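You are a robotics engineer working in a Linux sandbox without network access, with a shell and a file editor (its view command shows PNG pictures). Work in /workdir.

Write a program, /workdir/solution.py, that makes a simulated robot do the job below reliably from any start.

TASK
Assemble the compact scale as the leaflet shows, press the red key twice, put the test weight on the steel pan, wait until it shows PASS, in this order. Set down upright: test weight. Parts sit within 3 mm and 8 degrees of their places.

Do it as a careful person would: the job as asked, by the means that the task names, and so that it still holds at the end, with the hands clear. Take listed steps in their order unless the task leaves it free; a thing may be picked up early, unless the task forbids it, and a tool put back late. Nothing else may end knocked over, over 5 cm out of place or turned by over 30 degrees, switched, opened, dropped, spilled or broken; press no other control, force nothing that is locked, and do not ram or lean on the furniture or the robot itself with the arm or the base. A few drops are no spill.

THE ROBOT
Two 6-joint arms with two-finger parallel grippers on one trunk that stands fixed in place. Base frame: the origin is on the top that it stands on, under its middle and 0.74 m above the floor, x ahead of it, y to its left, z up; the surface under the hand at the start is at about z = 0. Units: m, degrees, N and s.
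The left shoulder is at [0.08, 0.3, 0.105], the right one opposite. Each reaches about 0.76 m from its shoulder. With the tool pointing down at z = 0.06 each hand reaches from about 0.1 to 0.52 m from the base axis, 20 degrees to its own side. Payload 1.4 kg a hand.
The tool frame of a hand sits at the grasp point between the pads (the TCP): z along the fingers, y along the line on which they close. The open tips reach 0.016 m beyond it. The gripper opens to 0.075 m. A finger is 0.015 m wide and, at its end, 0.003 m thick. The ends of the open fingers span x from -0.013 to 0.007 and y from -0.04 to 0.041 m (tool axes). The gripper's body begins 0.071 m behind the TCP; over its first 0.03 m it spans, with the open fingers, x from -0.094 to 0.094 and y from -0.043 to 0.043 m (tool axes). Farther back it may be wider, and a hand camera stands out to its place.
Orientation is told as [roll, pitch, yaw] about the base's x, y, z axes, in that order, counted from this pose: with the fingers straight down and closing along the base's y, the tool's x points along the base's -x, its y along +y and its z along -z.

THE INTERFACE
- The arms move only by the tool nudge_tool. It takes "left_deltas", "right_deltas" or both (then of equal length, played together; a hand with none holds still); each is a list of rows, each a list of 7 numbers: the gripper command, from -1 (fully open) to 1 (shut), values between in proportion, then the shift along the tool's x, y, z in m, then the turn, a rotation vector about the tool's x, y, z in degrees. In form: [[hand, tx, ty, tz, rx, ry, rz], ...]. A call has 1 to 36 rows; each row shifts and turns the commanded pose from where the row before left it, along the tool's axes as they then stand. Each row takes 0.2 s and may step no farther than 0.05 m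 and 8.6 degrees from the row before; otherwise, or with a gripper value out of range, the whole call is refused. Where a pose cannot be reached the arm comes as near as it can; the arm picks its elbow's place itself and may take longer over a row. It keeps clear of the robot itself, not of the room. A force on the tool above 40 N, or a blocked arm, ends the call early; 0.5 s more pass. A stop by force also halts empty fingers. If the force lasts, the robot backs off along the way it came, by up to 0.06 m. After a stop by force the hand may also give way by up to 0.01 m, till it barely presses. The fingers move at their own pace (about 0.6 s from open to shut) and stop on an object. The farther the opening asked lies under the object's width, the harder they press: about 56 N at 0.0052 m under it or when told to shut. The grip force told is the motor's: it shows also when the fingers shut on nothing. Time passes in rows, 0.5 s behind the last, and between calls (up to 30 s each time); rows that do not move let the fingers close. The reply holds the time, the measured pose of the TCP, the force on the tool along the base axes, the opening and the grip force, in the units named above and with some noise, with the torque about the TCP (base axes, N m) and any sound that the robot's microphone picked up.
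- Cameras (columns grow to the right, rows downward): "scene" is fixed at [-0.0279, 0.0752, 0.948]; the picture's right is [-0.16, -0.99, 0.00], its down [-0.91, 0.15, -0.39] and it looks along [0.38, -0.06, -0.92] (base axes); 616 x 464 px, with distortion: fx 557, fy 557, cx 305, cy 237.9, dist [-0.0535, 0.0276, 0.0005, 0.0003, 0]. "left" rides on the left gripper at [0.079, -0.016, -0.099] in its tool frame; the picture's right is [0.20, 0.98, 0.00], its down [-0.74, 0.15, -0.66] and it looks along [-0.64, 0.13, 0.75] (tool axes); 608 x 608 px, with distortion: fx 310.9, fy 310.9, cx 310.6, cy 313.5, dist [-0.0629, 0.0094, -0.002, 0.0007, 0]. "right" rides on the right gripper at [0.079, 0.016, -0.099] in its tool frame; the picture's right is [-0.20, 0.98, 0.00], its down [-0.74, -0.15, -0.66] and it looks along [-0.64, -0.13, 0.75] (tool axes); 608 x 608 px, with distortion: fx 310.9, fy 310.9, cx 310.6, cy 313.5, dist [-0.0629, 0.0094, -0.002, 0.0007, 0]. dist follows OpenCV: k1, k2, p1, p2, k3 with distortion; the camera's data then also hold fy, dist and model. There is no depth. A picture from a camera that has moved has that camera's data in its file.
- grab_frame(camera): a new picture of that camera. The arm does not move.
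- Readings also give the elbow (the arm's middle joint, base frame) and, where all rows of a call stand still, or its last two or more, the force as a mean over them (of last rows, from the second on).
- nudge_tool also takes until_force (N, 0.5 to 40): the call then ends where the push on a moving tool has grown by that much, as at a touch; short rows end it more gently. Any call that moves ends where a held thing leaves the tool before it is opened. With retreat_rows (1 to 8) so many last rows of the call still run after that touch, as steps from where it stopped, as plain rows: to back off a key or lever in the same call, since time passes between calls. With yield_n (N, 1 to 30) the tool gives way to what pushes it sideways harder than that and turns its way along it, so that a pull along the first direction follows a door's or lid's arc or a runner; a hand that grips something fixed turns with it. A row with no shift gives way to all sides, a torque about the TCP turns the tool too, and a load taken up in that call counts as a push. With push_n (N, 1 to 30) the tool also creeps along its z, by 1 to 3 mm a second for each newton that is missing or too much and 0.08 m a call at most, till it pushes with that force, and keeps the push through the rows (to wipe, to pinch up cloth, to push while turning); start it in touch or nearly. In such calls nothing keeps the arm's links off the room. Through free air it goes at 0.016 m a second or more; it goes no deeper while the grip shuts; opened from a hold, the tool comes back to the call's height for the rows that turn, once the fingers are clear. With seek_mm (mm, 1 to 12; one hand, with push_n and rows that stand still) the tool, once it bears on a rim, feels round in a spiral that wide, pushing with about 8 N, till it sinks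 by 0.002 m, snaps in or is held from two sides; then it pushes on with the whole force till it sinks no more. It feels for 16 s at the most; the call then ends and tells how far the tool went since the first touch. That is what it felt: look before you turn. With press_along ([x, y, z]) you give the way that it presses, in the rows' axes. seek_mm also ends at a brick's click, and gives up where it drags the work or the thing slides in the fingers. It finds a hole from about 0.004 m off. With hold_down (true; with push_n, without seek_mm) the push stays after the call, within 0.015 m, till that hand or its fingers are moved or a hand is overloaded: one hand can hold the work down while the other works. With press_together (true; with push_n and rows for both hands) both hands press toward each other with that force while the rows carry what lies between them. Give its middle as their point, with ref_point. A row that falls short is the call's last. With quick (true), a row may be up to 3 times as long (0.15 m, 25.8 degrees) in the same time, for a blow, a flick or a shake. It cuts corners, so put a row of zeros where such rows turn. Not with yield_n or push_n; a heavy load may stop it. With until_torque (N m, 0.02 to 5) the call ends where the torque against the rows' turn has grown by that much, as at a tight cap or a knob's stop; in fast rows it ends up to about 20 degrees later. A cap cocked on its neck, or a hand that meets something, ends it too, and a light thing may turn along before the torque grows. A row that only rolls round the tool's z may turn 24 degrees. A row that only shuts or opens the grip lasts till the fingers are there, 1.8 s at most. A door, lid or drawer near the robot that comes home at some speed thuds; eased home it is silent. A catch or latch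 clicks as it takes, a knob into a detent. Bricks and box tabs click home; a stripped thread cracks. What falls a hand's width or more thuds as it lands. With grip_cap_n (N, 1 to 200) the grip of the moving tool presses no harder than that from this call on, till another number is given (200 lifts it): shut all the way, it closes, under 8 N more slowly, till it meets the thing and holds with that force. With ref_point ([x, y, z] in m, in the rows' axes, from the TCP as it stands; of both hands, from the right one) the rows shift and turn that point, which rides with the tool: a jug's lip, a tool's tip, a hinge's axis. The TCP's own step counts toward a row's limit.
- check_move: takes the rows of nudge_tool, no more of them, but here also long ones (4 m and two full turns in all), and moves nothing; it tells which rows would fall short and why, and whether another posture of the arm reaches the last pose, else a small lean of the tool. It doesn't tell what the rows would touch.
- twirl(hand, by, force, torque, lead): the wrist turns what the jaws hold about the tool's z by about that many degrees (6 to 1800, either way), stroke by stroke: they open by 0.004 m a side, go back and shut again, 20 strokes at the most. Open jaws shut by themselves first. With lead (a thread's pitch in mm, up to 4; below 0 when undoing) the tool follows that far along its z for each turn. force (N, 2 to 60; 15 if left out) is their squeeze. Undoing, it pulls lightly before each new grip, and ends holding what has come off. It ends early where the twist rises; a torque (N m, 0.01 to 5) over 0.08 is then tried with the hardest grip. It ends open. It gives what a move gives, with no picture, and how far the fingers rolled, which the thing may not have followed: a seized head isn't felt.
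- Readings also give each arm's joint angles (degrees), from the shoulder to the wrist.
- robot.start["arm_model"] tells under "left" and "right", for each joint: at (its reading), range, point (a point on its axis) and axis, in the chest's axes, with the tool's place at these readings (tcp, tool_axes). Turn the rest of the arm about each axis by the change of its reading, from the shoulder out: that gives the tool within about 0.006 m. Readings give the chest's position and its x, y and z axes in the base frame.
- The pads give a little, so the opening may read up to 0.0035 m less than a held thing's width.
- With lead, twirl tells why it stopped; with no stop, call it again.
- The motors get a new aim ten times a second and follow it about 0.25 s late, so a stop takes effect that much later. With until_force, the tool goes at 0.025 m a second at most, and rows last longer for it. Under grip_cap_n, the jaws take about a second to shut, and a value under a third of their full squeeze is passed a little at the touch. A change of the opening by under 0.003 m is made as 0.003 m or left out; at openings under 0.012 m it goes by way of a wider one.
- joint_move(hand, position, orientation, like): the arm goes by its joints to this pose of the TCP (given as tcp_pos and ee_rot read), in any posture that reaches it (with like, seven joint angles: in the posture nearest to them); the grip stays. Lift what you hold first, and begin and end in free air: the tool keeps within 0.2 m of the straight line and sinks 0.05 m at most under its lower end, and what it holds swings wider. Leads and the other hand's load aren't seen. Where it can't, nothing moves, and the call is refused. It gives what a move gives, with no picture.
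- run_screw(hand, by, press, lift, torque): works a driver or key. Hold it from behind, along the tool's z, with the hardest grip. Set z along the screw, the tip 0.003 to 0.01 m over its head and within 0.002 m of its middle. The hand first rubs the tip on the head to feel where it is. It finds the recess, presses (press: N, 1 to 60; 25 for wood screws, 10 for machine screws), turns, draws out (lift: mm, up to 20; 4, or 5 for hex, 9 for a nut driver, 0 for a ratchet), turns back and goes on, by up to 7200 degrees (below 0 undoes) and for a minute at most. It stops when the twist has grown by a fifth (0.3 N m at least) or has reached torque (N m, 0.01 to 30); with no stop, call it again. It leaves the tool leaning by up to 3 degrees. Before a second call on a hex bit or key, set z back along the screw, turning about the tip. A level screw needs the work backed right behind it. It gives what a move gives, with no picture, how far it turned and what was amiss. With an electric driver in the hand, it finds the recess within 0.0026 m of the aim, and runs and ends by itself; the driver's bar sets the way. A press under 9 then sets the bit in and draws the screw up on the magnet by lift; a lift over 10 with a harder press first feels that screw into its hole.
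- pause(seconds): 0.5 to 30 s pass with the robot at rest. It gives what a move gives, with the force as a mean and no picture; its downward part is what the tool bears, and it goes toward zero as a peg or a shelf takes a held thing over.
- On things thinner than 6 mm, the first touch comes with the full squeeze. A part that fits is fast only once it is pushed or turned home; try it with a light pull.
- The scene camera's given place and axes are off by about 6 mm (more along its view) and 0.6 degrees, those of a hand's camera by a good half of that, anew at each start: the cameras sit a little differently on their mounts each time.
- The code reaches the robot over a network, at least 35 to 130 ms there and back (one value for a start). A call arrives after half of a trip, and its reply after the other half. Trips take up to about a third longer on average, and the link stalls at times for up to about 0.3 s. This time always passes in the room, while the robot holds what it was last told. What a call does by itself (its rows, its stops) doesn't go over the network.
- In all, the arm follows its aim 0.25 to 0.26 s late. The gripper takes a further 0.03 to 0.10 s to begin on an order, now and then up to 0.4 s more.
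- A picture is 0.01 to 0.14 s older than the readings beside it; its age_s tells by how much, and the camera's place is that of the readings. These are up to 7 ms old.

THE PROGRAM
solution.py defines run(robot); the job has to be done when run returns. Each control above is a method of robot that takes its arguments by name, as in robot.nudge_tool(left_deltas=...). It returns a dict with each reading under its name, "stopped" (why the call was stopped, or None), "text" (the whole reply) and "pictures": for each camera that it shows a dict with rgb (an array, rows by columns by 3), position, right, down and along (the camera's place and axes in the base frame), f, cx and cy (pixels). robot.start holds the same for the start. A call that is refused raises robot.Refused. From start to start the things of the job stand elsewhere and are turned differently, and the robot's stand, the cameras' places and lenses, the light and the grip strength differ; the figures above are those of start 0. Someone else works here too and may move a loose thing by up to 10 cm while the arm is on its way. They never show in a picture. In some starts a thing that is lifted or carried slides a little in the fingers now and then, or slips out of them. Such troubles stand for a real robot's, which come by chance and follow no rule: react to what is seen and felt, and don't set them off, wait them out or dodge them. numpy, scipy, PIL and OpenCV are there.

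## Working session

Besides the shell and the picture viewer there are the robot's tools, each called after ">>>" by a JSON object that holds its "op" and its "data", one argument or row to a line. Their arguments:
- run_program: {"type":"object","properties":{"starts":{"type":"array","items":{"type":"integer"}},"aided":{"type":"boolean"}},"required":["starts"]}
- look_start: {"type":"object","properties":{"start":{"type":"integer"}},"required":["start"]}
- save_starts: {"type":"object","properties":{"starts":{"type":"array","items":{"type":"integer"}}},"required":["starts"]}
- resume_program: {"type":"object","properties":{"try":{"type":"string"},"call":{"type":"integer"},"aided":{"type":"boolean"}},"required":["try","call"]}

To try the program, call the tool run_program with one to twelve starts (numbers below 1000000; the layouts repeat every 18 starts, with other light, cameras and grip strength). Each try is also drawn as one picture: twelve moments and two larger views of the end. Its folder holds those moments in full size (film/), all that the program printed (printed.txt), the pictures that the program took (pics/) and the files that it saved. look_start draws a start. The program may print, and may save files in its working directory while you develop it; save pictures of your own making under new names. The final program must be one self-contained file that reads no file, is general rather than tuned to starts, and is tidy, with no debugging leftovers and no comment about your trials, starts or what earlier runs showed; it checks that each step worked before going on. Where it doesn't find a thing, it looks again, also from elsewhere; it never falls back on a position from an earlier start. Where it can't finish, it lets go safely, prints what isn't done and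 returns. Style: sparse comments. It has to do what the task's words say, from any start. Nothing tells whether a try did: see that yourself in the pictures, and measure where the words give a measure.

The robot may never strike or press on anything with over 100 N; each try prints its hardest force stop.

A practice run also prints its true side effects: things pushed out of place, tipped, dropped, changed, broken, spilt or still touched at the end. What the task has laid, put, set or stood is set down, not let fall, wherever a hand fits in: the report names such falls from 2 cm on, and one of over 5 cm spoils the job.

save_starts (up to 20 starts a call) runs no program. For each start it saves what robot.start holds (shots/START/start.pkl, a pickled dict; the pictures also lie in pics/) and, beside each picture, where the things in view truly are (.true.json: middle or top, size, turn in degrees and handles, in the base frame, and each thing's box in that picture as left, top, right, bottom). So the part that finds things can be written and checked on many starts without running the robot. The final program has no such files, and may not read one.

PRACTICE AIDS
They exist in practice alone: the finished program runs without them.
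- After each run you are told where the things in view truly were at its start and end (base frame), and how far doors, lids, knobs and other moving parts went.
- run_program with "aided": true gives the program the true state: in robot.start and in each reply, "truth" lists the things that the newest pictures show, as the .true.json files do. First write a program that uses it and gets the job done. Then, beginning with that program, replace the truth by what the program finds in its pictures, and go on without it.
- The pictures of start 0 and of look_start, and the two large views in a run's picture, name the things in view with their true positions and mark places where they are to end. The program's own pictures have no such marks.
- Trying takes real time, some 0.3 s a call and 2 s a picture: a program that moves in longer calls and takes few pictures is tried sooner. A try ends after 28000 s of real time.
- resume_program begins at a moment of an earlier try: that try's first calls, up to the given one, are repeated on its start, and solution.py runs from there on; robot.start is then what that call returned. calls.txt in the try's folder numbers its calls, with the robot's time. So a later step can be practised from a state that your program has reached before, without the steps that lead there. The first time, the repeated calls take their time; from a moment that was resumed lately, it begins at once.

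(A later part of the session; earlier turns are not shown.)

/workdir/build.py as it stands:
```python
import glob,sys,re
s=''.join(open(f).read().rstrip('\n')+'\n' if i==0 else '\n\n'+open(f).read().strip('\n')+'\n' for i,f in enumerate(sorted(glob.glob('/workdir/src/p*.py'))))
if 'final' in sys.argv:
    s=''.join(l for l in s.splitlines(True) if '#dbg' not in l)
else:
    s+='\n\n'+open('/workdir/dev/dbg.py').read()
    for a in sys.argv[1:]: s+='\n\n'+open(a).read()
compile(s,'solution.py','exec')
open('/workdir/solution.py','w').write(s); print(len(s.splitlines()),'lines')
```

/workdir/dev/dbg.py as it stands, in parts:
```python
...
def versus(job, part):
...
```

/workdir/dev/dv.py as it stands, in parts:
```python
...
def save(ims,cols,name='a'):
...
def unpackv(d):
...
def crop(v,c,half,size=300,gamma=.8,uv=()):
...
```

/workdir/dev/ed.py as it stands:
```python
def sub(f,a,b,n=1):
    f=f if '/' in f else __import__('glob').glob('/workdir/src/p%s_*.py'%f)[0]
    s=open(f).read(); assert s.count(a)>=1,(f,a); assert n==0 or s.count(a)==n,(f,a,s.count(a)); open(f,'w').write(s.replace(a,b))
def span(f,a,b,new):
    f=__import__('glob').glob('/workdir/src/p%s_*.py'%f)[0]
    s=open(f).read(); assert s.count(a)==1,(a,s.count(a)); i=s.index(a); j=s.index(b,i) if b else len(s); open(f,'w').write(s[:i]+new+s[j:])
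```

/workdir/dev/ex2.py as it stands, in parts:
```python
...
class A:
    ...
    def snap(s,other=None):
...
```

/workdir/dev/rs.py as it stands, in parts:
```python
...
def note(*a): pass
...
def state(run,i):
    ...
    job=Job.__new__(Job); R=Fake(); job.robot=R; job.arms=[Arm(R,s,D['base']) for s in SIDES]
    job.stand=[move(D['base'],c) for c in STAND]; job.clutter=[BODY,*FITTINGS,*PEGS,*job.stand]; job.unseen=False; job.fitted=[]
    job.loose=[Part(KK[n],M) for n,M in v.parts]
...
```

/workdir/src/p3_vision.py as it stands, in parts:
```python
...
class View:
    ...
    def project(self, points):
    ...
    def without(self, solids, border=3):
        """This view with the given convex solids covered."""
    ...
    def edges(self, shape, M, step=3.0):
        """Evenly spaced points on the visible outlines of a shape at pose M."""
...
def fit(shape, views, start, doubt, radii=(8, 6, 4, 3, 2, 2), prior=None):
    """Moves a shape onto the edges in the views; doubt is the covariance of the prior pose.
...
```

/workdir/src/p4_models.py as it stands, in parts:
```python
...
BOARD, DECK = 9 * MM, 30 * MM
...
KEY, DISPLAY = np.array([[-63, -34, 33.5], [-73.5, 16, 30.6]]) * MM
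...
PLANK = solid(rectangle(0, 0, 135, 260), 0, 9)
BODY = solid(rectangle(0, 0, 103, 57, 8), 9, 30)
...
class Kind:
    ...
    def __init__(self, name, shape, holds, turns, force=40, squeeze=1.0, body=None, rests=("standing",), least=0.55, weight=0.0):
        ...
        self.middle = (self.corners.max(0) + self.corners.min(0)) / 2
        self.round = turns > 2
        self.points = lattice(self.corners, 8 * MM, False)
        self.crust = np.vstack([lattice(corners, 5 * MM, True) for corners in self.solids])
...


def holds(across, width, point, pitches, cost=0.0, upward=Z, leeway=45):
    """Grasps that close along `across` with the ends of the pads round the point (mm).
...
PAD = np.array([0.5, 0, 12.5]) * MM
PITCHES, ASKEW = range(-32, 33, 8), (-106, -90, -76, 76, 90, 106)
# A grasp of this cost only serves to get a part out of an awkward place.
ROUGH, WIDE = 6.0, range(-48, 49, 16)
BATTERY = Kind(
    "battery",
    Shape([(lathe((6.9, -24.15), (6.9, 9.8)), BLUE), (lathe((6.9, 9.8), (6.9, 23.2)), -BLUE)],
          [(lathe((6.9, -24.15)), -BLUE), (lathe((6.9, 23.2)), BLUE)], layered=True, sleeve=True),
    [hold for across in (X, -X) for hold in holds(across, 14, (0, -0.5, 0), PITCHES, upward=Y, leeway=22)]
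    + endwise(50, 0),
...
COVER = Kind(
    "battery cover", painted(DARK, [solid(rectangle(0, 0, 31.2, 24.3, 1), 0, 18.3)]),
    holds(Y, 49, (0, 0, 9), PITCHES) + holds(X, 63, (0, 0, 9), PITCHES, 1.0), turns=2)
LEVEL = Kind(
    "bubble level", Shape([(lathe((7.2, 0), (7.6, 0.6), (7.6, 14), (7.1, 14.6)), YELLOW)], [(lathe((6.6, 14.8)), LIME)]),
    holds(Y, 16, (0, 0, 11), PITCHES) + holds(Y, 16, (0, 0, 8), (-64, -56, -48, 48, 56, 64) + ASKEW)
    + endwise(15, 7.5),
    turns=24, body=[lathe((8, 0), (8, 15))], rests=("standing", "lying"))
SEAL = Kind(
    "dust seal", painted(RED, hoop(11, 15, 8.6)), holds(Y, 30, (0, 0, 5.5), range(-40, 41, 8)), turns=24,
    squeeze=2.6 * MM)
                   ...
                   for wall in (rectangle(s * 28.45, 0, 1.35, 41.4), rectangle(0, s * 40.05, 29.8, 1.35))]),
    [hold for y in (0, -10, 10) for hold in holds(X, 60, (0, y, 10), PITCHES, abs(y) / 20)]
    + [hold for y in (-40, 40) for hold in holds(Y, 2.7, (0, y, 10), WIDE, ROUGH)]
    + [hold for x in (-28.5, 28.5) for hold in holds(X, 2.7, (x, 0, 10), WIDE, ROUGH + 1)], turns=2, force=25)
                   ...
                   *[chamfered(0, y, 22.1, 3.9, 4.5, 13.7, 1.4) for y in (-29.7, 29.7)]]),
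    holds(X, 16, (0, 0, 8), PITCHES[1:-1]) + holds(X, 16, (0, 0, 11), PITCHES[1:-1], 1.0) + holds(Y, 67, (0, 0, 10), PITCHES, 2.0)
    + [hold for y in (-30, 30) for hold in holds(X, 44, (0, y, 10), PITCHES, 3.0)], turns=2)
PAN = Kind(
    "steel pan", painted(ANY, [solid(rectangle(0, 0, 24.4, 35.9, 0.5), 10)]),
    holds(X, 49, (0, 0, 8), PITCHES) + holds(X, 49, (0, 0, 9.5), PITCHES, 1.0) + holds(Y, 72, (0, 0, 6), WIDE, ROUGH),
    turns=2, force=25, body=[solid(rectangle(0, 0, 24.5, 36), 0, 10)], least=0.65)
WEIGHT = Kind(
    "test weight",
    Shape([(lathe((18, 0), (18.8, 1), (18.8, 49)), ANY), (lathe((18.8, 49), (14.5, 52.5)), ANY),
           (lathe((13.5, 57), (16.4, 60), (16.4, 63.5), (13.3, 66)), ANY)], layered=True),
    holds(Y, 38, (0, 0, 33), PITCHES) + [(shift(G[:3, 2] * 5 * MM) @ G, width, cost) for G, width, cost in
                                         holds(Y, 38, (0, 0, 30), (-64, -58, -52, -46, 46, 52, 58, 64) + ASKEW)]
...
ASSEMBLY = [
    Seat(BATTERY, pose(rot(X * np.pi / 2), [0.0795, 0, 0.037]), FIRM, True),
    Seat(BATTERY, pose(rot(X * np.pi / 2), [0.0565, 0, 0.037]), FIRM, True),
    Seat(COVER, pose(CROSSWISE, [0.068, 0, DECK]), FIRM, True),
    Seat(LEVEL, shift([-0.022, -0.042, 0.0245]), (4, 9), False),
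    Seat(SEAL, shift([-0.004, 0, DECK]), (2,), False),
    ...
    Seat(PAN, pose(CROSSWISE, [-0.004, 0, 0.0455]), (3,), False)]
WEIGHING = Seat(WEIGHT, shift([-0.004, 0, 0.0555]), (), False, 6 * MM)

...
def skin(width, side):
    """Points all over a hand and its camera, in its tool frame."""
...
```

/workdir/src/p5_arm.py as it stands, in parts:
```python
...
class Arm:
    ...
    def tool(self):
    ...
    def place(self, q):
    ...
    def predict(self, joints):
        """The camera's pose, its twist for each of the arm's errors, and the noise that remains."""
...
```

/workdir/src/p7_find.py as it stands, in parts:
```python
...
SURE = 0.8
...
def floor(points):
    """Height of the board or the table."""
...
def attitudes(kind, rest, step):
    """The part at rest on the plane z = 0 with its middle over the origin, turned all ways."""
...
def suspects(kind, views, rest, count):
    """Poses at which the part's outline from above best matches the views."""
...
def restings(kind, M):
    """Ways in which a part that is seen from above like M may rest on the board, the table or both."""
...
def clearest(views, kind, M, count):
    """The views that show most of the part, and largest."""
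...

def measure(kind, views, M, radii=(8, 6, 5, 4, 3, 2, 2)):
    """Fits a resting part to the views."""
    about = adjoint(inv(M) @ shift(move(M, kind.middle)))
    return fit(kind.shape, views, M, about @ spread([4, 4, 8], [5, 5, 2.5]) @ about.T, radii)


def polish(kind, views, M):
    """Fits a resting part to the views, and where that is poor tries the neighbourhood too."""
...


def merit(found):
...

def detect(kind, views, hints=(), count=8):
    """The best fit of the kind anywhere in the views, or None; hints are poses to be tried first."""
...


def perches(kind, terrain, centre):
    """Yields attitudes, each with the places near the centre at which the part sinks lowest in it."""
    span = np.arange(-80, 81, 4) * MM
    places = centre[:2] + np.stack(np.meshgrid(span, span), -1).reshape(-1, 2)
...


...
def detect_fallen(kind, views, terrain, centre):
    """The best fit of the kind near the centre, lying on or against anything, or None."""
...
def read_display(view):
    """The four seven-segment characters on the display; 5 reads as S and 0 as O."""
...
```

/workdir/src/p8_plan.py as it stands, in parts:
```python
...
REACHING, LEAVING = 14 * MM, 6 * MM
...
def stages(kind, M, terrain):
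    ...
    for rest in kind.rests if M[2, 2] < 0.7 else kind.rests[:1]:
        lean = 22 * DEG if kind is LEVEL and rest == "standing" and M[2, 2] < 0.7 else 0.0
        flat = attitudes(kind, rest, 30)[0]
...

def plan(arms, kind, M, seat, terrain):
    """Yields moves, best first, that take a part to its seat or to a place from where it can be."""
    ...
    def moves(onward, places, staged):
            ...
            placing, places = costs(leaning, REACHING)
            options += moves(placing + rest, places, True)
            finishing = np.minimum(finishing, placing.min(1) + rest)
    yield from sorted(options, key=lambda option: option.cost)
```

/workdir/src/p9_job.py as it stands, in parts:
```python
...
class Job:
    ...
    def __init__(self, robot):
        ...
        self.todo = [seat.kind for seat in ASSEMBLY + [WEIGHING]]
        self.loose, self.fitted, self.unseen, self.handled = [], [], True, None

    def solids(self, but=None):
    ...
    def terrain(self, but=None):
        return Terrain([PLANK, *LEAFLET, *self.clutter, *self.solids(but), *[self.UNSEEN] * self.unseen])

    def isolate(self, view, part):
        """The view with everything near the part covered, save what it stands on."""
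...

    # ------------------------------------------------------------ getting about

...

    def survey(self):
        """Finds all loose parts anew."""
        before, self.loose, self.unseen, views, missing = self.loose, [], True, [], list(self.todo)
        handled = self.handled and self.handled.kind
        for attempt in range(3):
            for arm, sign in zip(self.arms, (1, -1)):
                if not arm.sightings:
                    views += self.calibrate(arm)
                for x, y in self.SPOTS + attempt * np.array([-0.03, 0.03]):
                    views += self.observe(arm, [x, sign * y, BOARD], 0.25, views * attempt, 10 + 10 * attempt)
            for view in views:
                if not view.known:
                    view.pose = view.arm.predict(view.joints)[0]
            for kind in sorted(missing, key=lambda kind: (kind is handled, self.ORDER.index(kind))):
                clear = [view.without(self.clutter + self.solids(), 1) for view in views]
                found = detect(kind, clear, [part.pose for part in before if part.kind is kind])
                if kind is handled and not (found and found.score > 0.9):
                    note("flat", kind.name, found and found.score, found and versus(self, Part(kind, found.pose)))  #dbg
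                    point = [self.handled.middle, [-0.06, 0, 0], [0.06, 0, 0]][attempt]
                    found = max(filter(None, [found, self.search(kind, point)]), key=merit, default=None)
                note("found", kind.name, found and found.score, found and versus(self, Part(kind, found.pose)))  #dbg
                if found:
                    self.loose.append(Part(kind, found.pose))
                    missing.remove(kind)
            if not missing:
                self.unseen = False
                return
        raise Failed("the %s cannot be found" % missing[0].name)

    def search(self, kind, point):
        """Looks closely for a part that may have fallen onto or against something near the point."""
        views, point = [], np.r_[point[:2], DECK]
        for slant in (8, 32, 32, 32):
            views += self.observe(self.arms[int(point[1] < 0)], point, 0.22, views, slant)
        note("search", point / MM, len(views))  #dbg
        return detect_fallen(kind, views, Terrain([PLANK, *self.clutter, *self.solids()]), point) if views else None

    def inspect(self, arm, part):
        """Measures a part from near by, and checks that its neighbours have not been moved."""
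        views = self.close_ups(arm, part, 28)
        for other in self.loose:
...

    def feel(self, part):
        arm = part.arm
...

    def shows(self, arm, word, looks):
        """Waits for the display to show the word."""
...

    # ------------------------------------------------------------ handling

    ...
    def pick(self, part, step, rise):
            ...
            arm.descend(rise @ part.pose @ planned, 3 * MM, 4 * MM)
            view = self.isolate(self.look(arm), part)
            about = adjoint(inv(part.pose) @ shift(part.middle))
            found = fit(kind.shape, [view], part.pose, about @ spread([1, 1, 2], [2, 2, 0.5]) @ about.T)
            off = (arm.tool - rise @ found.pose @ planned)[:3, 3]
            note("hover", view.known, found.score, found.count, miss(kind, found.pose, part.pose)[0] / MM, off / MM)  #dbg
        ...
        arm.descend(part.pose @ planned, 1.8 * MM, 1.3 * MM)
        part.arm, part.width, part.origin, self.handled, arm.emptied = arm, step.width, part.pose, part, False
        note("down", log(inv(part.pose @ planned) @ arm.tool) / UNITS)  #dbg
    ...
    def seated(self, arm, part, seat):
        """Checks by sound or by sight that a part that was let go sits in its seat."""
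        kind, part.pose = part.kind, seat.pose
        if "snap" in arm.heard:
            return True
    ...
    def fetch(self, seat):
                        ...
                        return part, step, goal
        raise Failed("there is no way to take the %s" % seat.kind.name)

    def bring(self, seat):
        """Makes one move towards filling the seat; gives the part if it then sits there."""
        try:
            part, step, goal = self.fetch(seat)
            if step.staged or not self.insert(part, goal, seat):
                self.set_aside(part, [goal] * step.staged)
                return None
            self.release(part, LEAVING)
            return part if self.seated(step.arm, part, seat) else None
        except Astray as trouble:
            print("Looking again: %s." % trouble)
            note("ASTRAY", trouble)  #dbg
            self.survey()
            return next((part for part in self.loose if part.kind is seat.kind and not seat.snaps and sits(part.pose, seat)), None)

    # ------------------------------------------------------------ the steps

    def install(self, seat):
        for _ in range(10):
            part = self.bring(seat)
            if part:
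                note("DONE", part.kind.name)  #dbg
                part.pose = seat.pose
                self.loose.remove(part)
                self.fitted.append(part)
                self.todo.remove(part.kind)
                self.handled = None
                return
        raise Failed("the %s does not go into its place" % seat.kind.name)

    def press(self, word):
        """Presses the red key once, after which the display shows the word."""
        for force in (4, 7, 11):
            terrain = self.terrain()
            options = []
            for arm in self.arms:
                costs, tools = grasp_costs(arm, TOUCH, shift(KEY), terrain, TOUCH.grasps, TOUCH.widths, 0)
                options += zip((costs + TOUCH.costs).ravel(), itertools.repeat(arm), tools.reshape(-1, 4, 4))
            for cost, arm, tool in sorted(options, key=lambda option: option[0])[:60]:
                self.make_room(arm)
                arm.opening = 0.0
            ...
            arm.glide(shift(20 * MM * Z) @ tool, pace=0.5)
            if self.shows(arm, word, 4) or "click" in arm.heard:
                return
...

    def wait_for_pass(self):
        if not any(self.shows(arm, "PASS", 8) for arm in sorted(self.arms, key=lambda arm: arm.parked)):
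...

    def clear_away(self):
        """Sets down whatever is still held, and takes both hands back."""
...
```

View /workdir/v/b.png

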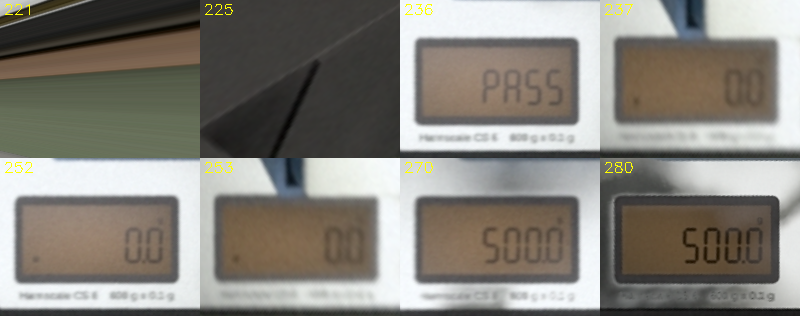

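View /workdir/v/a.png

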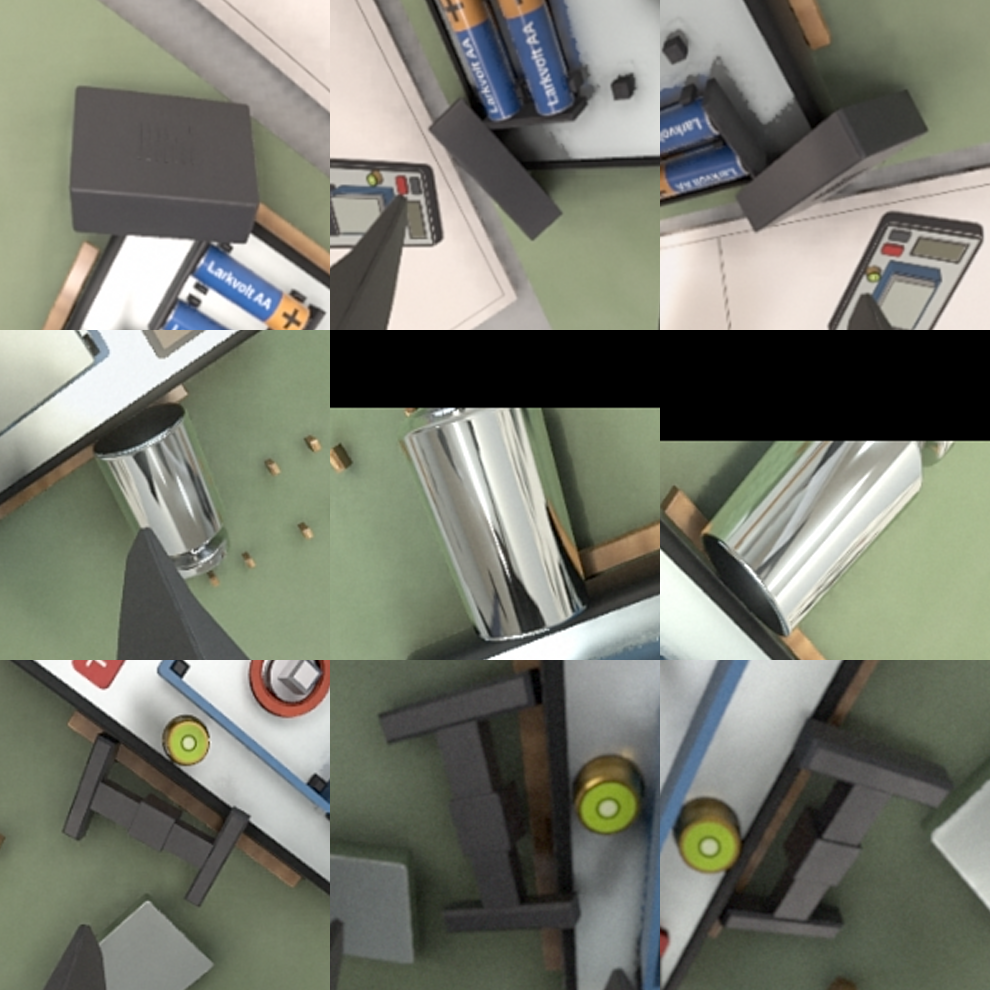

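```bash
cd /workdir/dev && tail -4 ../runs/028_start15/log.txt | cut -c1-140; cat > rs4.py <<'E'
from rs import *
def why(run,i,kind):
    D=pickle.load(open(f'/workdir/runs/{run}/log.pkl','rb')); i%=len(D['V'])
    job,arm,part,v=state(run,i)
    for a in job.arms: a.fix=np.eye(4)
    return job,D
if __name__=='__main__':
    job,D=why('028_start15',-1,COVER); V=[unpackv(d) for d in D['V'][77:81]]
    T=job.terrain(); T0=Terrain([PLANK,*job.clutter,*job.solids()])
    r=detect_fallen(COVER,V,T0,np.array([.075,.035,.03])); M=r.pose; print(r.score,M.round(2))
    for arm in job.arms:
        tools=M@COVER.twins[:,None]@COVER.grasps; tilt=np.arccos(-tools[...,2,2])/DEG; st=strain(arm,tools)+strain(arm,shift(.035*Z)@tools)
        for t,g in np.argwhere(tilt<66):
            print(arm.side,t,g,COVER.widths[g],'tilt',tilt[t,g].round(),'close',tools[t,g,2,1].round(2),'strain',st[t,g].round(1),[(TT.gaps(tools[t,g][None],skin(COVER.widths[g]+.006,arm.side))[0]/MM).round().tolist() for TT in (T,T0)]) if np.isfinite(st[t,g]) else 0
E
python3 rs4.py
```

```text
c284 v76 found test weight 0.62 err[-0.5 -0.4 0.4] tilt 0
c284 v76 flat battery cover None None
c299 v80 search [74.8 18.3 30.0] 4
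c299 v80 found battery cover 0.65 err[-0.6 0.9 -0.2] tilt 45
0.6468085106382979 [[-0.45 -0.62  0.64  0.09]
 [ 0.89 -0.31  0.33  0.05]
 [-0.    0.71  0.7   0.03]
 [ 0.    0.    0.    1.  ]]
```

```bash
cd /workdir/dev && python3 - <<'E'
from ed import *
sub('4','''ROUGH, WIDE = 6.0, range(-48, 49, 16)
''','''ROUGH, WIDE = 6.0, range(-64, 65, 16)
''')
sub('4','''PITCHES, ASKEW = range(-32, 33, 8), (-106, -90, -76, 76, 90, 106)''','''PITCHES, STEEP, ASKEW = range(-32, 33, 8), (-64, -56, -48, 48, 56, 64), (-106, -90, -76, 76, 90, 106)''')
sub('4','''holds(Y, 49, (0, 0, 9), PITCHES) + holds(X, 63, (0, 0, 9), PITCHES, 1.0), turns=2)''','''holds(Y, 49, (0, 0, 9), (*PITCHES, *STEEP)) + holds(X, 63, (0, 0, 9), (*PITCHES, *STEEP), 1.0), turns=2)''')
sub('4','''(-64, -56, -48, 48, 56, 64) + ASKEW)''','''STEEP + ASKEW)''')
sub('4','''holds(Y, 30, (0, 0, 5.5), range(-40, 41, 8))''','''holds(Y, 30, (0, 0, 5.5), range(-64, 65, 8))''')
sub('4','''PITCHES, abs(y) / 20)]
''','''(*PITCHES, *STEEP), abs(y) / 20)]
''')
sub('4','''    holds(X, 16, (0, 0, 8), PITCHES[1:-1]) + holds(X, 16, (0, 0, 11), PITCHES[1:-1], 1.0) + holds(Y, 67, (0, 0, 10), PITCHES, 2.0)
    + [hold for y in (-30, 30) for hold in holds(X, 44, (0, y, 10), PITCHES, 3.0)], turns=2)''','''    holds(X, 16, (0, 0, 8), PITCHES[1:-1]) + holds(X, 16, (0, 0, 11), PITCHES[1:-1], 1.0)
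    + holds(Y, 67, (0, 0, 10), (*PITCHES, *STEEP), 2.0)
    + [hold for y in (-30, 30) for hold in holds(X, 44, (0, y, 10), (*PITCHES, *STEEP), 3.0)], turns=2)''')
sub('4','''    holds(X, 49, (0, 0, 8), PITCHES) + holds(X, 49, (0, 0, 9.5), PITCHES, 1.0) + holds(Y, 72, (0, 0, 6), WIDE, ROUGH),''','''    holds(X, 49, (0, 0, 8), (*PITCHES, *STEEP)) + holds(X, 49, (0, 0, 9.5), PITCHES, 1.0) + holds(Y, 72, (0, 0, 6), WIDE, ROUGH),''')
sub('4','(), False, 6 * MM)','(), False, 10 * MM)')
sub('4','''        self.round = turns > 2
''','''        self.size, self.round = np.ptp(self.corners, axis=0), turns > 2
''')
sub('7','np.arange(-80, 81, 4)','np.arange(-92, 93, 4)')
sub('7','''    return fit(kind.shape, views, M, about @ spread([4, 4, 8], [5, 5, 2.5]) @ about.T, radii)''','''    found = fit(kind.shape, views, M, about @ spread([4, 4, 8], [5, 5, 2.5]) @ about.T, (8, 6, 5, 4, 3, 2, 2))
    middle = move(found.pose, kind.middle)
    sunk = floor(middle) + kind.size.min() / 2 - middle[2]
    return found._replace(score=found.score - 0.03 * max(0, sunk / MM - 4))''')
sub('7','def measure(kind, views, M, radii=(8, 6, 5, 4, 3, 2, 2)):','def measure(kind, views, M):')
span('8','''        lean = 22 * DEG if kind is LEVEL''','def plan(','''        flat, leans = attitudes(kind, rest, 30)[0], [0 * Y]
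        if rest == "standing" and M[2, 2] < 0.9 and not kind.weight:
            leans += [Y] if kind.round else [X, Y]
        for lean, spot in itertools.product(leans, spots):
            for yaw in range(0, 360 if lean.any() or rest == "lying" else 1 if kind.round else 180, 30):
                resting = pose(rot(Z * yaw * DEG), spot) @ flat
                leaning = resting @ turn(lean * 22 * DEG)
                yield shift(Z * (spot[2] - move(leaning, kind.corners)[:, 2].min())) @ leaning, resting


''')
sub('8','''            options += moves(placing + rest, places, True)
''','''            placing += 1.5 * (not np.allclose(leaning, resting))
            options += moves(placing + rest, places, True)
''')

sub('9','''        self.loose, self.fitted, self.unseen, self.handled = [], [], True, None
''','''        self.loose, self.fitted, self.unseen, self.handled = [], [], [self.UNSEEN], {}
''')
sub('9','*self.solids(but), *[self.UNSEEN] * self.unseen])','*self.solids(but), *self.unseen])')
span('9','    def isolate(','    # ------------------------------------------------------------ getting about','''    def isolate(self, views, part):
        """Sets of views to judge a part by: with all else covered and, on or next to the scale, as they are."""
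        covered = [view.without(self.clutter + self.solids(part), 1) for view in views]
        near = (np.abs(move(part.pose, part.kind.crust)[:, :2]) < BODY[:, :2].max(0) + 4 * MM).all(1).any()
        return [covered, views] if near else [covered]

''')
span('9','    def survey(self):','    def feel(','''    def survey(self):
        """Finds all loose parts anew. One that has been handled may have fallen anywhere."""
        before, self.loose, views, missing = self.loose, [], [], list(self.todo)
        self.unseen = [self.UNSEEN] + [solid(circle(80) + part.middle[:2] / MM, 0, 60 + kind.size[2] / MM)
                                       for kind, part in self.handled.items()]
        for attempt in range(3):
            for arm, sign in zip(self.arms, (1, -1)):
                if not arm.sightings:
                    views += self.calibrate(arm)
                for x, y in self.SPOTS + attempt * np.array([-0.03, 0.03]):
                    views += self.observe(arm, [x, sign * y, BOARD], 0.25, views * attempt, 10 + 10 * attempt)
            for view in views:
                if not view.known:
                    view.pose = view.arm.predict(view.joints)[0]
            for kind in sorted(missing, key=lambda kind: (kind in self.handled, self.ORDER.index(kind))):
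                clear = [view.without(self.clutter + self.solids(), 1) for view in views]
                found = detect(kind, clear, [part.pose for part in before if part.kind is kind])
                if kind in self.handled:
                    note("flat", kind.name, found and found.score, found and versus(self, Part(kind, found.pose)))  #dbg
                    found = self.search(kind, found, [self.handled[kind].middle, -0.06 * X, 0.06 * X][attempt])
                note("found", kind.name, found and found.score, found and versus(self, Part(kind, found.pose)))  #dbg
                if found:
                    self.loose.append(Part(kind, found.pose))
                    missing.remove(kind)
            if not missing:
                self.unseen = []
                return
        raise Failed("the %s cannot be found" % missing[0].name)

    def search(self, kind, found, point):
        """Tries to better a doubtful find by close looks for a part that has fallen onto or against something."""
        points = [point] + [middle for middle in [move(found.pose, kind.middle)] if norm(middle - point) > 0.08] if found else [point]
        for x, y, _ in points:
            if found and found.score > 0.9:
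                break
            views, centre = [], np.array([x, y, DECK])
            for slant in (8, 32, 32, 32):
                views += self.observe(self.arms[int(y < 0)], centre, 0.21 + kind.size[2], views, slant)
            note("search", centre / MM, len(views))  #dbg
            fallen = views and detect_fallen(kind, views, Terrain([PLANK, *self.clutter, *self.solids()]), centre)
            found = max(filter(None, [found, fallen]), key=merit, default=None)
        return found

    def inspect(self, arm, part):
        """Measures a part from near by, and checks that its neighbours have not been moved."""
        views = self.close_ups(arm, part, 28)
        for other in self.loose:
            if norm(other.middle - part.middle) < 0.16 and views:
                sets = [clearest(some, other.kind, other.pose, 2) for some in self.isolate(views, other)]
                fits = [(polish if other is part else measure)(other.kind, some, other.pose) for some in sets if some]
                if fits:
                    found = max(fits, key=merit)
                    note("inspect", other.kind.name, found.score, found.count, miss(other.kind, found.pose, other.pose)[0] / MM, versus(self, Part(other.kind, found.pose)))  #dbg
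                    if found.score < other.kind.least - 0.1:
                        raise Astray("the %s is not where it was" % other.kind.name)
                    if other is part:
                        part.pose = found.pose

''')
sub('9','''            view = self.isolate(self.look(arm), part)
            about = adjoint(inv(part.pose) @ shift(part.middle))
            found = fit(kind.shape, [view], part.pose, about @ spread([1, 1, 2], [2, 2, 0.5]) @ about.T)
''','''            view, about = self.look(arm), adjoint(inv(part.pose) @ shift(part.middle))
            doubt = about @ spread([1, 1, 2], [2, 2, 0.5]) @ about.T
            found = max((fit(kind.shape, views, part.pose, doubt) for views in self.isolate([view], part)), key=merit)
''')
sub('9','''part.arm, part.width, part.origin, self.handled, arm.emptied = arm, step.width, part.pose, part, False''','''part.arm, part.width, part.origin, self.handled[kind], arm.emptied = arm, step.width, part.pose, part, False''')
span('9','    def shows(','    # ------------------------------------------------------------ handling','''    def watch(self, arm, word, looks):
        """Waits for the display to show the word; gives all that was read."""
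        views, read = [], []
        for attempt in range(looks):
            if attempt % 3 == 0:
                views += self.observe(arm, DISPLAY, 0.15, views, 15)
            else:
                self.robot.pause(seconds=0.5 + 0.2 * attempt)
                views.append(self.look(arm))
            read += [read_display(view) for view in views[-1:]]
            note("display", word, read[-1:])  #dbg
            if word in read:
                break
        return read

''')
sub('9','''if self.shows(arm, word, 4) or "click" in arm.heard:''','''if word in self.watch(arm, word, 4) or "click" in arm.heard:''')
sub('9','''        raise Failed("there is no way to take the %s" % seat.kind.name)''','''        raise Astray("there is no way to take the %s" % seat.kind.name)''')
span('9','    def bring(','    def press(','''    def bring(self, seat):
        """Makes one move towards filling the seat; gives the part if it then sits there."""
        for part in self.loose:
            if part.kind is seat.kind and not seat.snaps and sits(part.pose, seat):
                return part
        if seat is WEIGHING and WEIGHT in self.handled:
            self.mend(ASSEMBLY[-1])
        part, step, goal = self.fetch(seat)
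        if step.staged or not self.insert(part, goal, seat):
            self.set_aside(part, [goal] * step.staged)
            return None
        self.release(part, LEAVING)
        return part if self.seated(step.arm, part, seat) else None

    def undo(self, kind):
        """Counts a fitted part as loose again."""
        part = self.handled[kind] = next(part for part in self.fitted if part.kind is kind)
        self.fitted.remove(part)
        self.loose.append(part)
        self.todo.append(kind)
        return part

    def mend(self, seat):
        """Puts back a part that a falling one may have knocked out of its seat."""
        part = self.undo(seat.kind)
        try:
            self.seated(min(self.arms, key=lambda arm: arm.parked), part, seat)
        except Astray:
            self.survey()
        self.install(seat)

    # ------------------------------------------------------------ the steps

    def install(self, seat):
        for _ in range(10):
            try:
                part = self.bring(seat)
            except Astray as trouble:
                print("Looking again: %s." % trouble)
                note("ASTRAY", trouble)  #dbg
                self.survey()
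                continue
            if part:
                note("DONE", part.kind.name)  #dbg
                part.pose = seat.pose
                self.loose.remove(part)
                self.fitted.append(part)
                self.todo.remove(part.kind)
                self.handled.pop(part.kind, None)
                return
        raise Failed("the %s does not go into its place" % seat.kind.name)

''')
span('9','    def wait_for_pass(','    def clear_away(','''    def wait_for_pass(self, repeats=2):
        read = []
        for arm in sorted(self.arms, key=lambda arm: arm.parked):
            read += self.watch(arm, "PASS", 8)
            if "PASS" in read:
                return
        if not repeats or read.count("SOOO") + read.count("CAL") < 4:
            raise Failed("the display does not show PASS")
        print("The scale has not taken the test weight; calibrating again.")
        self.undo(WEIGHT)
        self.set_aside(self.fetch(WEIGHING)[0])
        read = self.watch(self.arms[0], "SOOO", 4)
        for word in [] if "SOOO" in read else ["SOOO"] if "CAL" in read else ["CAL", "SOOO"]:
            self.press(word)
        self.install(WEIGHING)
        self.wait_for_pass(repeats - 1)

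''')
sub('9','''        kind, part.pose = part.kind, seat.pose
        if "snap" in arm.heard:''','''        kind, part.pose = part.kind, seat.pose
        if seat.snaps and "snap" in arm.heard:''')
E
sed -i 's/job.unseen=False/job.unseen=[]; job.handled={}/' rs.py; cd .. && python3 build.py dev/e_drop.py && cd dev && cat > rs5.py <<'E'
from rs4 import *
job,D=why('028_start15',-1,COVER); V=[unpackv(d) for d in D['V'][77:81]]
T=job.terrain(); T0=Terrain([PLANK,*job.clutter,*job.solids()])
r=detect_fallen(COVER,V,T0,np.array([.075,.035,.03])); M=r.pose; t=time.time()
ms=list(plan(job.arms,COVER,M,ASSEMBLY[2].pose,T)); print(len(ms),time.time()-t)
for m in ms[:2]: print(m.arm.side,m.cost,m.width,m.spare,m.staged,m.tool[:3,2],m.place[:3,2],m.place[:3,3])
job,D=why('028_start17',176,WEIGHT); V=[unpackv(d) for d in D['V'][167:177]]
job.loose=[p for p in job.loose if p.kind is not WEIGHT]
r=detect(WEIGHT,[v.without(job.clutter+job.solids(),1) for v in V]); print(r.score,move(r.pose,WEIGHT.middle)/MM,r.pose[:3,2])
E
python3 rs5.py
```

```text
1811 lines
33 3.7696404457092285
left 11.20346404589236 0.063 0.014 True [ 0.16241182  0.07844634 -0.9835998 ] [-0.         -0.5591929  -0.82903757] [0.064      0.13803297 0.03653097]
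left 11.20346404589236 0.063 0.014 True [ 0.16241182  0.07844634 -0.9835998 ] [-0.         -0.5591929  -0.82903757] [0.01       0.19803297 0.03653097]Traceback (most recent call last):
  File "/workdir/dev/rs5.py", line 9, in <module>
    r=detect(WEIGHT,[v.without(job.clutter+job.solids(),1) for v in V]); print(r.score,move(r.pose,WEIGHT.middle)/MM,r.pose[:3,2])
                                                                               ^^^^^^^
AttributeError: 'NoneType' object has no attribute 'score'
```

```bash
cd /workdir/dev && python3 - <<'E'
from ed import *
sub('9','''        for part in self.loose:
            if part.kind is seat.kind and not seat.snaps and sits(part.pose, seat):
                return part
        if seat is WEIGHING and WEIGHT in self.handled:
            self.mend(ASSEMBLY[-1])
''','')
sub('9','''    def undo(self, kind):''','''    def settled(self, seat):
        """A loose part that has been found sitting in a seat without a snap."""
        return next((part for part in self.loose if part.kind is seat.kind and not seat.snaps and sits(part.pose, seat)), None)

    def undo(self, kind):''')
sub('9','part = self.bring(seat)\n','part = self.settled(seat) or self.bring(seat)\n')
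sub('9','''                self.survey()
                continue
''','''                self.survey()
                if seat is WEIGHING and WEIGHT in self.handled and not self.settled(seat):
                    self.mend(ASSEMBLY[-1])
                continue
''')
E
cat > rs5.py <<'E'
from rs4 import *
job,D=why('028_start17',176,WEIGHT); V=[unpackv(d) for d in D['V'][167:177]]; C=[unpackv(d) for d in D['V'][177:181]]
job.loose=[p for p in job.loose if p.kind is not WEIGHT]; T0=Terrain([PLANK,*job.clutter,*job.solids()])
t=time.time(); r=detect_fallen(WEIGHT,C,T0,np.array([0,.002,.03])); print(r and (r.score,move(r.pose,WEIGHT.middle)/MM,r.pose[:3,2]),time.time()-t)
M=pose(aligning(Z,unit(np.array([0,.99,-.12]))),[-.034,.092,.030])@shift(-WEIGHT.middle)
ims=[]
for yaw in (-20,0,20):
    M1=shift([-.034,.092,0])@turn(Z*yaw*DEG)@shift([.034,-.092,0])@M
    for VV in (clearest([v.without(job.clutter+job.solids(),1) for v in V],WEIGHT,M1,4),clearest(V+C,WEIGHT,M1,4)):
        r=measure(WEIGHT,VV,M1); print(yaw,len(VV),round(r.score,2),r.count,(move(r.pose,WEIGHT.middle)/MM).round(1),r.pose[:3,2].round(2))
for v in clearest(V+C,WEIGHT,r.pose,6): ims.append(crop(v,move(r.pose,WEIGHT.middle),90,330,.8,v.edges(WEIGHT.shape,r.pose).pixels))
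save(ims,3)
E
python3 rs5.py
```

```text
None 77.209876537323
-20 4 0.57 232 [-32.6  91.8  27.1] [ 0.14  0.98 -0.15]
-20 4 0.56 311 [-34.1  91.4  29.5] [ 0.17  0.97 -0.19]
0 4 0.56 232 [-32.7  92.3  26.4] [ 0.12  0.98 -0.12]
0 4 0.55 304 [-32.5  92.3  25.6] [ 0.13  0.98 -0.12]
20 4 0.32 133 [-36.6  92.   30.9] [-0.3   0.94 -0.16]
20 4 0.29 170 [-35.5  91.1  33.1] [-0.37  0.92 -0.13]
```

View /workdir/v/a.png

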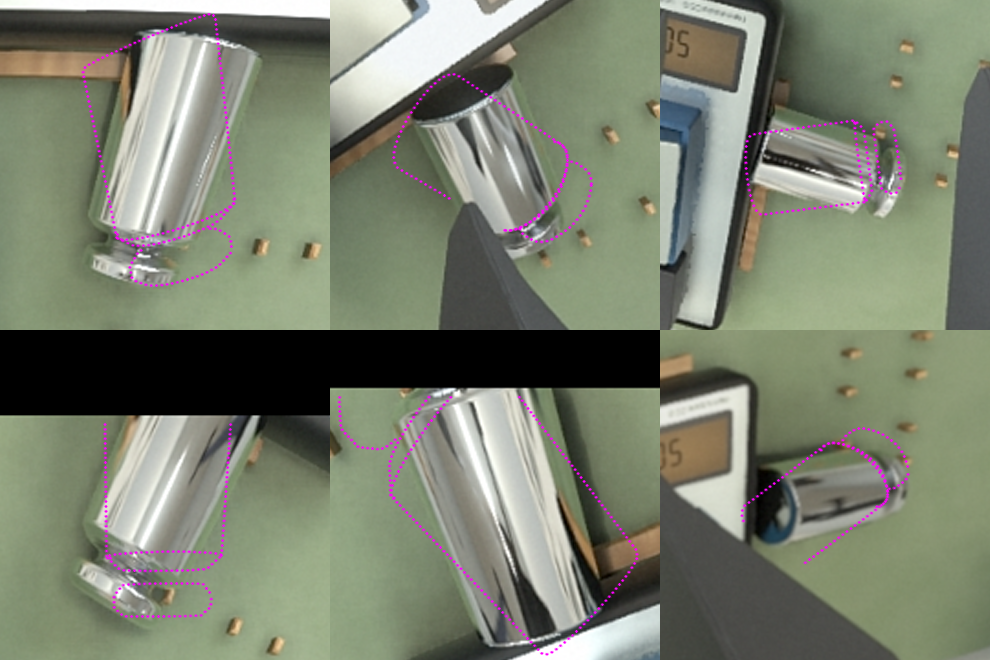

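```bash
cd /workdir/dev && python3 - <<'E'
from ed import *
span('7','def measure(','def polish(','''def measure(kind, views, M, upward=2.5):
    """Fits a resting part to the views; one that sinks into the floor is lifted and held there."""
    about = adjoint(inv(M) @ shift(move(M, kind.middle)))
    found = fit(kind.shape, views, M, about @ spread([4, 4, 8], [5, 5, upward]) @ about.T, (8, 6, 5, 4, 3, 2, 2))
    middle = move(found.pose, kind.middle)
    sunk = floor(middle) + kind.size.min() / 2 - middle[2]
    return measure(kind, views, shift(sunk * Z) @ found.pose, 0.05) if sunk > 5 * MM and upward > 1 else found


''')
E
cat > rs5.py <<'E'
from rs4 import *
job,D=why('028_start17',176,WEIGHT); V=[unpackv(d) for d in D['V'][167:177]]; C=[unpackv(d) for d in D['V'][177:181]]
job.loose=[p for p in job.loose if p.kind is not WEIGHT]
r=detect(WEIGHT,[v.without(job.clutter+job.solids(),1) for v in V]); print(r.score,move(r.pose,WEIGHT.middle)/MM,r.pose[:3,2])
job,D=why('028_start16',235,WEIGHT); V=[unpackv(d) for d in D['V'][226:236]]
job.loose=[p for p in job.loose if p.kind is not WEIGHT]
r=detect(WEIGHT,[v.without(job.clutter+job.solids(),1) for v in V]); print(r and (r.score,move(r.pose,WEIGHT.middle)/MM,r.pose[:3,2]))
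E
python3 rs5.py; cat d3.py
```

```text
from sv import *
import sys
def datasets(pats):
    for r in pats:
        for f in sorted(glob.glob(f'/workdir/runs/{r}/log.pkl')):
            D=pickle.load(open(f,'rb')); D['name']=f.split('/')[-2]
            if 'things' in D: V=[unpackv(d) for d in D['V'] if d['tag']!='close']; T=D['things']
            else:
                V=[unpackv(d) for d in D['V'][:20]]; T=[t for v in V[::-1] for t in (v.truth or [])]
            yield D,V,T
if __name__=='__main__':
  for D,V,T in datasets(sys.argv[1:]):
    clutter=[BODY,*FITTINGS,*PEGS,*[move(D['base'],c) for c in STAND]]; sol=[]; t0=time.time(); print(D['name'],end=': ')
    for k in sorted([s.kind for s in ASSEMBLY+[WEIGHING]],key=Job.ORDER.index):
        r=detect(k,[v.without(clutter+sol,1) for v in V])
        if r is None: print(k.name,'NONE',end=' | '); continue
        c=move(r.pose,k.middle); sol+=[move(r.pose,s) for s in k.solids]
        ts=[t for t in T if t['name'].endswith(k.name)]
        e=min([norm(t['centre']-D['S']-c) for t in ts])/MM if ts else -1
        print(f"{k.name.split()[-1][:3]} {r.score:.2f} {e:.1f}",end=' | ')
    print(round(time.time()-t0),flush=True)Traceback (most recent call last):
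  File "/workdir/dev/rs5.py", line 4, in <module>
    r=detect(WEIGHT,[v.without(job.clutter+job.solids(),1) for v in V]); print(r.score,move(r.pose,WEIGHT.middle)/MM,r.pose[:3,2])
                                                                               ^^^^^^^
AttributeError: 'NoneType' object has no attribute 'score'
```

```bash
cd /workdir/dev && cat > rs5.py <<'E'
from rs4 import *
job,D=why('028_start17',176,WEIGHT); V=[unpackv(d) for d in D['V'][167:177]]
print([p.kind.name for p in job.loose])
VV=[v.without(job.clutter+job.solids(),1) for v in V]
for seen in suspects(WEIGHT,VV,'lying',8):
    c=move(seen,WEIGHT.middle); out=[]
    for q in range(4):
        for M in restings(WEIGHT,shift(c)@turn(Z*q*np.pi/2)@shift(-c)@seen):
            r=measure(WEIGHT,clearest(VV,WEIGHT,M,4),M); out.append((round(r.score,2),r.count,(move(r.pose,WEIGHT.middle)/MM).round().tolist()))
    print((c/MM).round(),seen[:3,2].round(2),max(out))
E
python3 rs5.py
```

```text
['battery', 'battery', 'battery cover', 'bubble level', 'dust seal', 'pan guard', 'pan support', 'steel pan']
[-30. 102.  19.] [0. 1. 0.] (np.float64(0.43), 208, [-33.0, 101.0, 26.0])
[ 106. -244.   19.] [1. 0. 0.] (np.float64(0.18), 61, [104.0, -243.0, 27.0])
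[106. 244.  19.] [1. 0. 0.] (np.float64(0.17), 82, [107.0, 243.0, 27.0])
[-114. -244.   19.] [-1.  0.  0.] (np.float64(0.17), 106, [-118.0, -243.0, 28.0])
[-120.  236.   19.] [0. 1. 0.] (np.float64(0.15), 83, [-119.0, 237.0, 28.0])
[-106.  244.   19.] [-1.  0.  0.] (np.float64(0.18), 98, [-104.0, 240.0, 23.0])
[-72.  90.  19.] [1. 0. 0.] (np.float64(0.23), 131, [-71.0, 92.0, 29.0])
[ 8. 96. 19.] [ 0.17 -0.98  0.  ] (np.float64(0.25), 111, [4.0, 97.0, 27.0])
```

```bash
cd /workdir/dev && cat >> rs5.py <<'E'
seen=suspects(WEIGHT,VV,'lying',1)[0]; M=restings(WEIGHT,seen)[0]; vs=clearest(VV,WEIGHT,M,4); r=measure(WEIGHT,vs,M)
r=polish(WEIGHT,clearest(VV,WEIGHT,r.pose,4),r.pose); print(r.score,move(r.pose,WEIGHT.middle)/MM,r.pose[:3,2],len(clearest(VV,WEIGHT,r.pose,1)))
pts=move(r.pose,WEIGHT.corners[::len(WEIGHT.corners)//24+1]); print([v.shows(v.project(pts)).mean().round(2) for v in VV])
print(detect(WEIGHT,VV))
E
python3 rs5.py | tail -5
```

```text
[-72.  90.  19.] [1. 0. 0.] (np.float64(0.23), 131, [-71.0, 92.0, 29.0])
[ 8. 96. 19.] [ 0.17 -0.98  0.  ] (np.float64(0.25), 111, [4.0, 97.0, 27.0])
0.5566265060240964 [-32.68516809  92.24407632  25.77693681] [ 0.12710926  0.98423291 -0.12299927] 1
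[np.float64(0.67), np.float64(0.0), np.float64(0.0), np.float64(0.67), np.float64(0.67), np.float64(0.75), np.float64(0.0), np.float64(0.0), np.float64(0.0), np.float64(0.0)]
None
```

```bash
cd /workdir/dev && python3 - <<'E'
from ed import *
span('7','def detect(kind','def perches(','''def detect(kind, views, hints=()):
    """The best fit of the kind anywhere in the views, or None; hints are poses to be tried first."""
    def tried(method, poses):
        fits = [method(kind, clearest(views, kind, M, 4), M) for M in poses]
        return sorted((found for found in fits if clearest(views, kind, found.pose, 1)), key=merit, reverse=True)

    results = tried(measure, hints)
    if results and merit(results[0]) > kind.least + 0.15:
        return results[0]
    for rest in kind.rests:
        for seen in suspects(kind, views, rest, 8):
            middle = move(seen, kind.middle)
            for quarter in range(4 if rest == "lying" and kind is not BATTERY else 1):
                results += tried(measure, restings(kind, shift(middle) @ turn(Z * quarter * np.pi / 2) @ shift(-middle) @ seen))
            results.sort(key=merit, reverse=True)
            if results and merit(results[0]) > SURE:
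                return results[0]
    return next((found for found in tried(polish, [r.pose for r in results[:3]]) if merit(found) > kind.least), None)


''')
E
python3 rs5.py | tail -1 | cut -c1-200; (python3 d3.py '026*' > /tmp/a.txt &  python3 d3.py '025*' '028*' > /tmp/b.txt; wait); cat /tmp/a.txt /tmp/b.txt
```

```text
       [-8.05245555e+04,  2.41487453e+05,  4.45517619e+02, -1.05980021e+07,  1.08716230e+06,  1.61964672e+08]]))
026_start11: bat 0.98 0.7 | bat 0.80 1.0 | gua 0.89 1.5 | sea 0.94 0.7 | sup 0.82 1.0 | cov 0.93 0.3 | pan 0.99 0.3 | lev 0.82 0.8 | wei 0.60 1.5 | 38
026_start12: bat 0.97 1.1 | bat 0.91 0.8 | gua 0.92 1.5 | sea 0.95 0.3 | sup 0.90 0.9 | cov 0.96 0.4 | pan 1.00 0.5 | lev 0.87 0.4 | wei 0.67 0.7 | 38
026_start13: bat 0.97 0.8 | bat 0.91 0.7 | gua 0.90 0.8 | sea 0.92 0.9 | sup 0.87 1.4 | cov 0.96 0.6 | pan 0.99 0.5 | lev 0.87 0.3 | wei 0.65 1.2 | 38
026_start14: bat 0.94 0.6 | bat 0.96 1.2 | gua 0.91 0.5 | sea 0.84 0.2 | sup 0.78 1.6 | cov 0.97 0.4 | pan 0.99 0.2 | lev 0.88 0.6 | wei 0.66 0.5 | 38
026_start2: bat 0.85 0.9 | bat 0.90 1.1 | gua 0.89 0.5 | sea 0.90 0.7 | sup 0.84 1.2 | cov 0.97 1.0 | pan 1.00 0.3 | lev 0.89 0.8 | wei 0.56 1.4 | 37
026_start9: bat 0.96 0.8 | bat 0.91 0.8 | gua 0.81 1.4 | sea 0.78 0.2 | sup 0.87 1.6 | cov 0.97 0.4 | pan 1.00 0.6 | lev 0.90 0.5 | wei 0.69 1.0 | 42
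025_start1: bat 0.98 0.9 | bat 0.97 0.9 | gua 0.89 0.8 | sea 0.78 0.8 | sup 0.85 1.6 | cov 0.97 0.8 | pan 0.98 0.8 | lev 0.96 0.8 | wei 0.70 0.9 | 43
025_start10: bat 0.95 1.1 | bat 0.90 0.6 | gua 0.92 0.5 | sea 0.91 0.5 | sup 0.80 1.5 | cov 0.97 0.7 | pan 1.00 1.1 | lev 0.83 0.3 | wei 0.69 0.6 | 38
025_start4: bat 0.95 0.7 | bat 0.92 0.5 | gua 0.93 1.0 | sea 0.94 0.6 | sup 0.80 1.2 | cov 0.96 0.6 | pan 0.97 0.6 | lev 0.83 0.6 | wei 0.59 1.4 | 39
025_start6: bat 0.97 1.0 | bat 0.89 1.1 | gua 0.92 1.1 | sea 0.75 0.3 | sup 0.89 0.9 | cov 0.96 0.6 | pan 0.98 0.3 | lev 0.83 0.4 | wei 0.65 0.7 | 42
025_start7: bat 0.95 0.7 | bat 0.86 0.4 | gua 0.92 0.8 | sea 0.92 0.8 | sup 0.75 1.1 | cov 0.99 1.1 | pan 1.00 1.1 | lev 0.89 0.5 | wei 0.69 1.2 | 40
025_start8: bat 0.90 0.8 | bat 0.97 1.0 | gua 0.93 0.7 | sea 0.92 0.7 | sup 0.85 1.7 | cov 0.97 1.0 | pan 0.99 0.7 | lev 0.74 0.2 | wei 0.64 1.7 | 48
028_start12: bat 0.98 1.0 | bat 0.91 0.7 | gua 0.92 1.5 | sea 0.95 0.3 | sup 0.90 0.9 | cov 0.96 0.5 | pan 1.00 0.3 | lev 0.86 0.5 | wei 0.68 1.0 | 37
028_start15: bat 0.97 0.4 | bat 0.86 0.6 | gua 0.95 1.0 | sea 0.87 1.1 | sup 0.77 1.2 | cov 1.00 0.3 | pan 0.94 0.5 | lev 0.73 0.6 | wei 0.67 0.7 | 42
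028_start16: bat 0.96 0.7 | bat 0.92 0.4 | gua 0.94 1.3 | sea 0.87 0.6 | sup 0.77 1.7 | cov 0.99 0.3 | pan 1.00 1.0 | lev 0.78 0.4 | wei 0.84 1.1 | 49
028_start17: bat 0.95 0.8 | bat 0.95 0.9 | gua 0.90 1.0 | sea 0.81 0.7 | sup 0.83 1.7 | cov 0.98 0.5 | pan 0.99 0.2 | lev 0.88 0.5 | wei 0.66 0.6 | 38
```

```bash
cd /workdir && python3 build.py
```

```text
1779 lines
```

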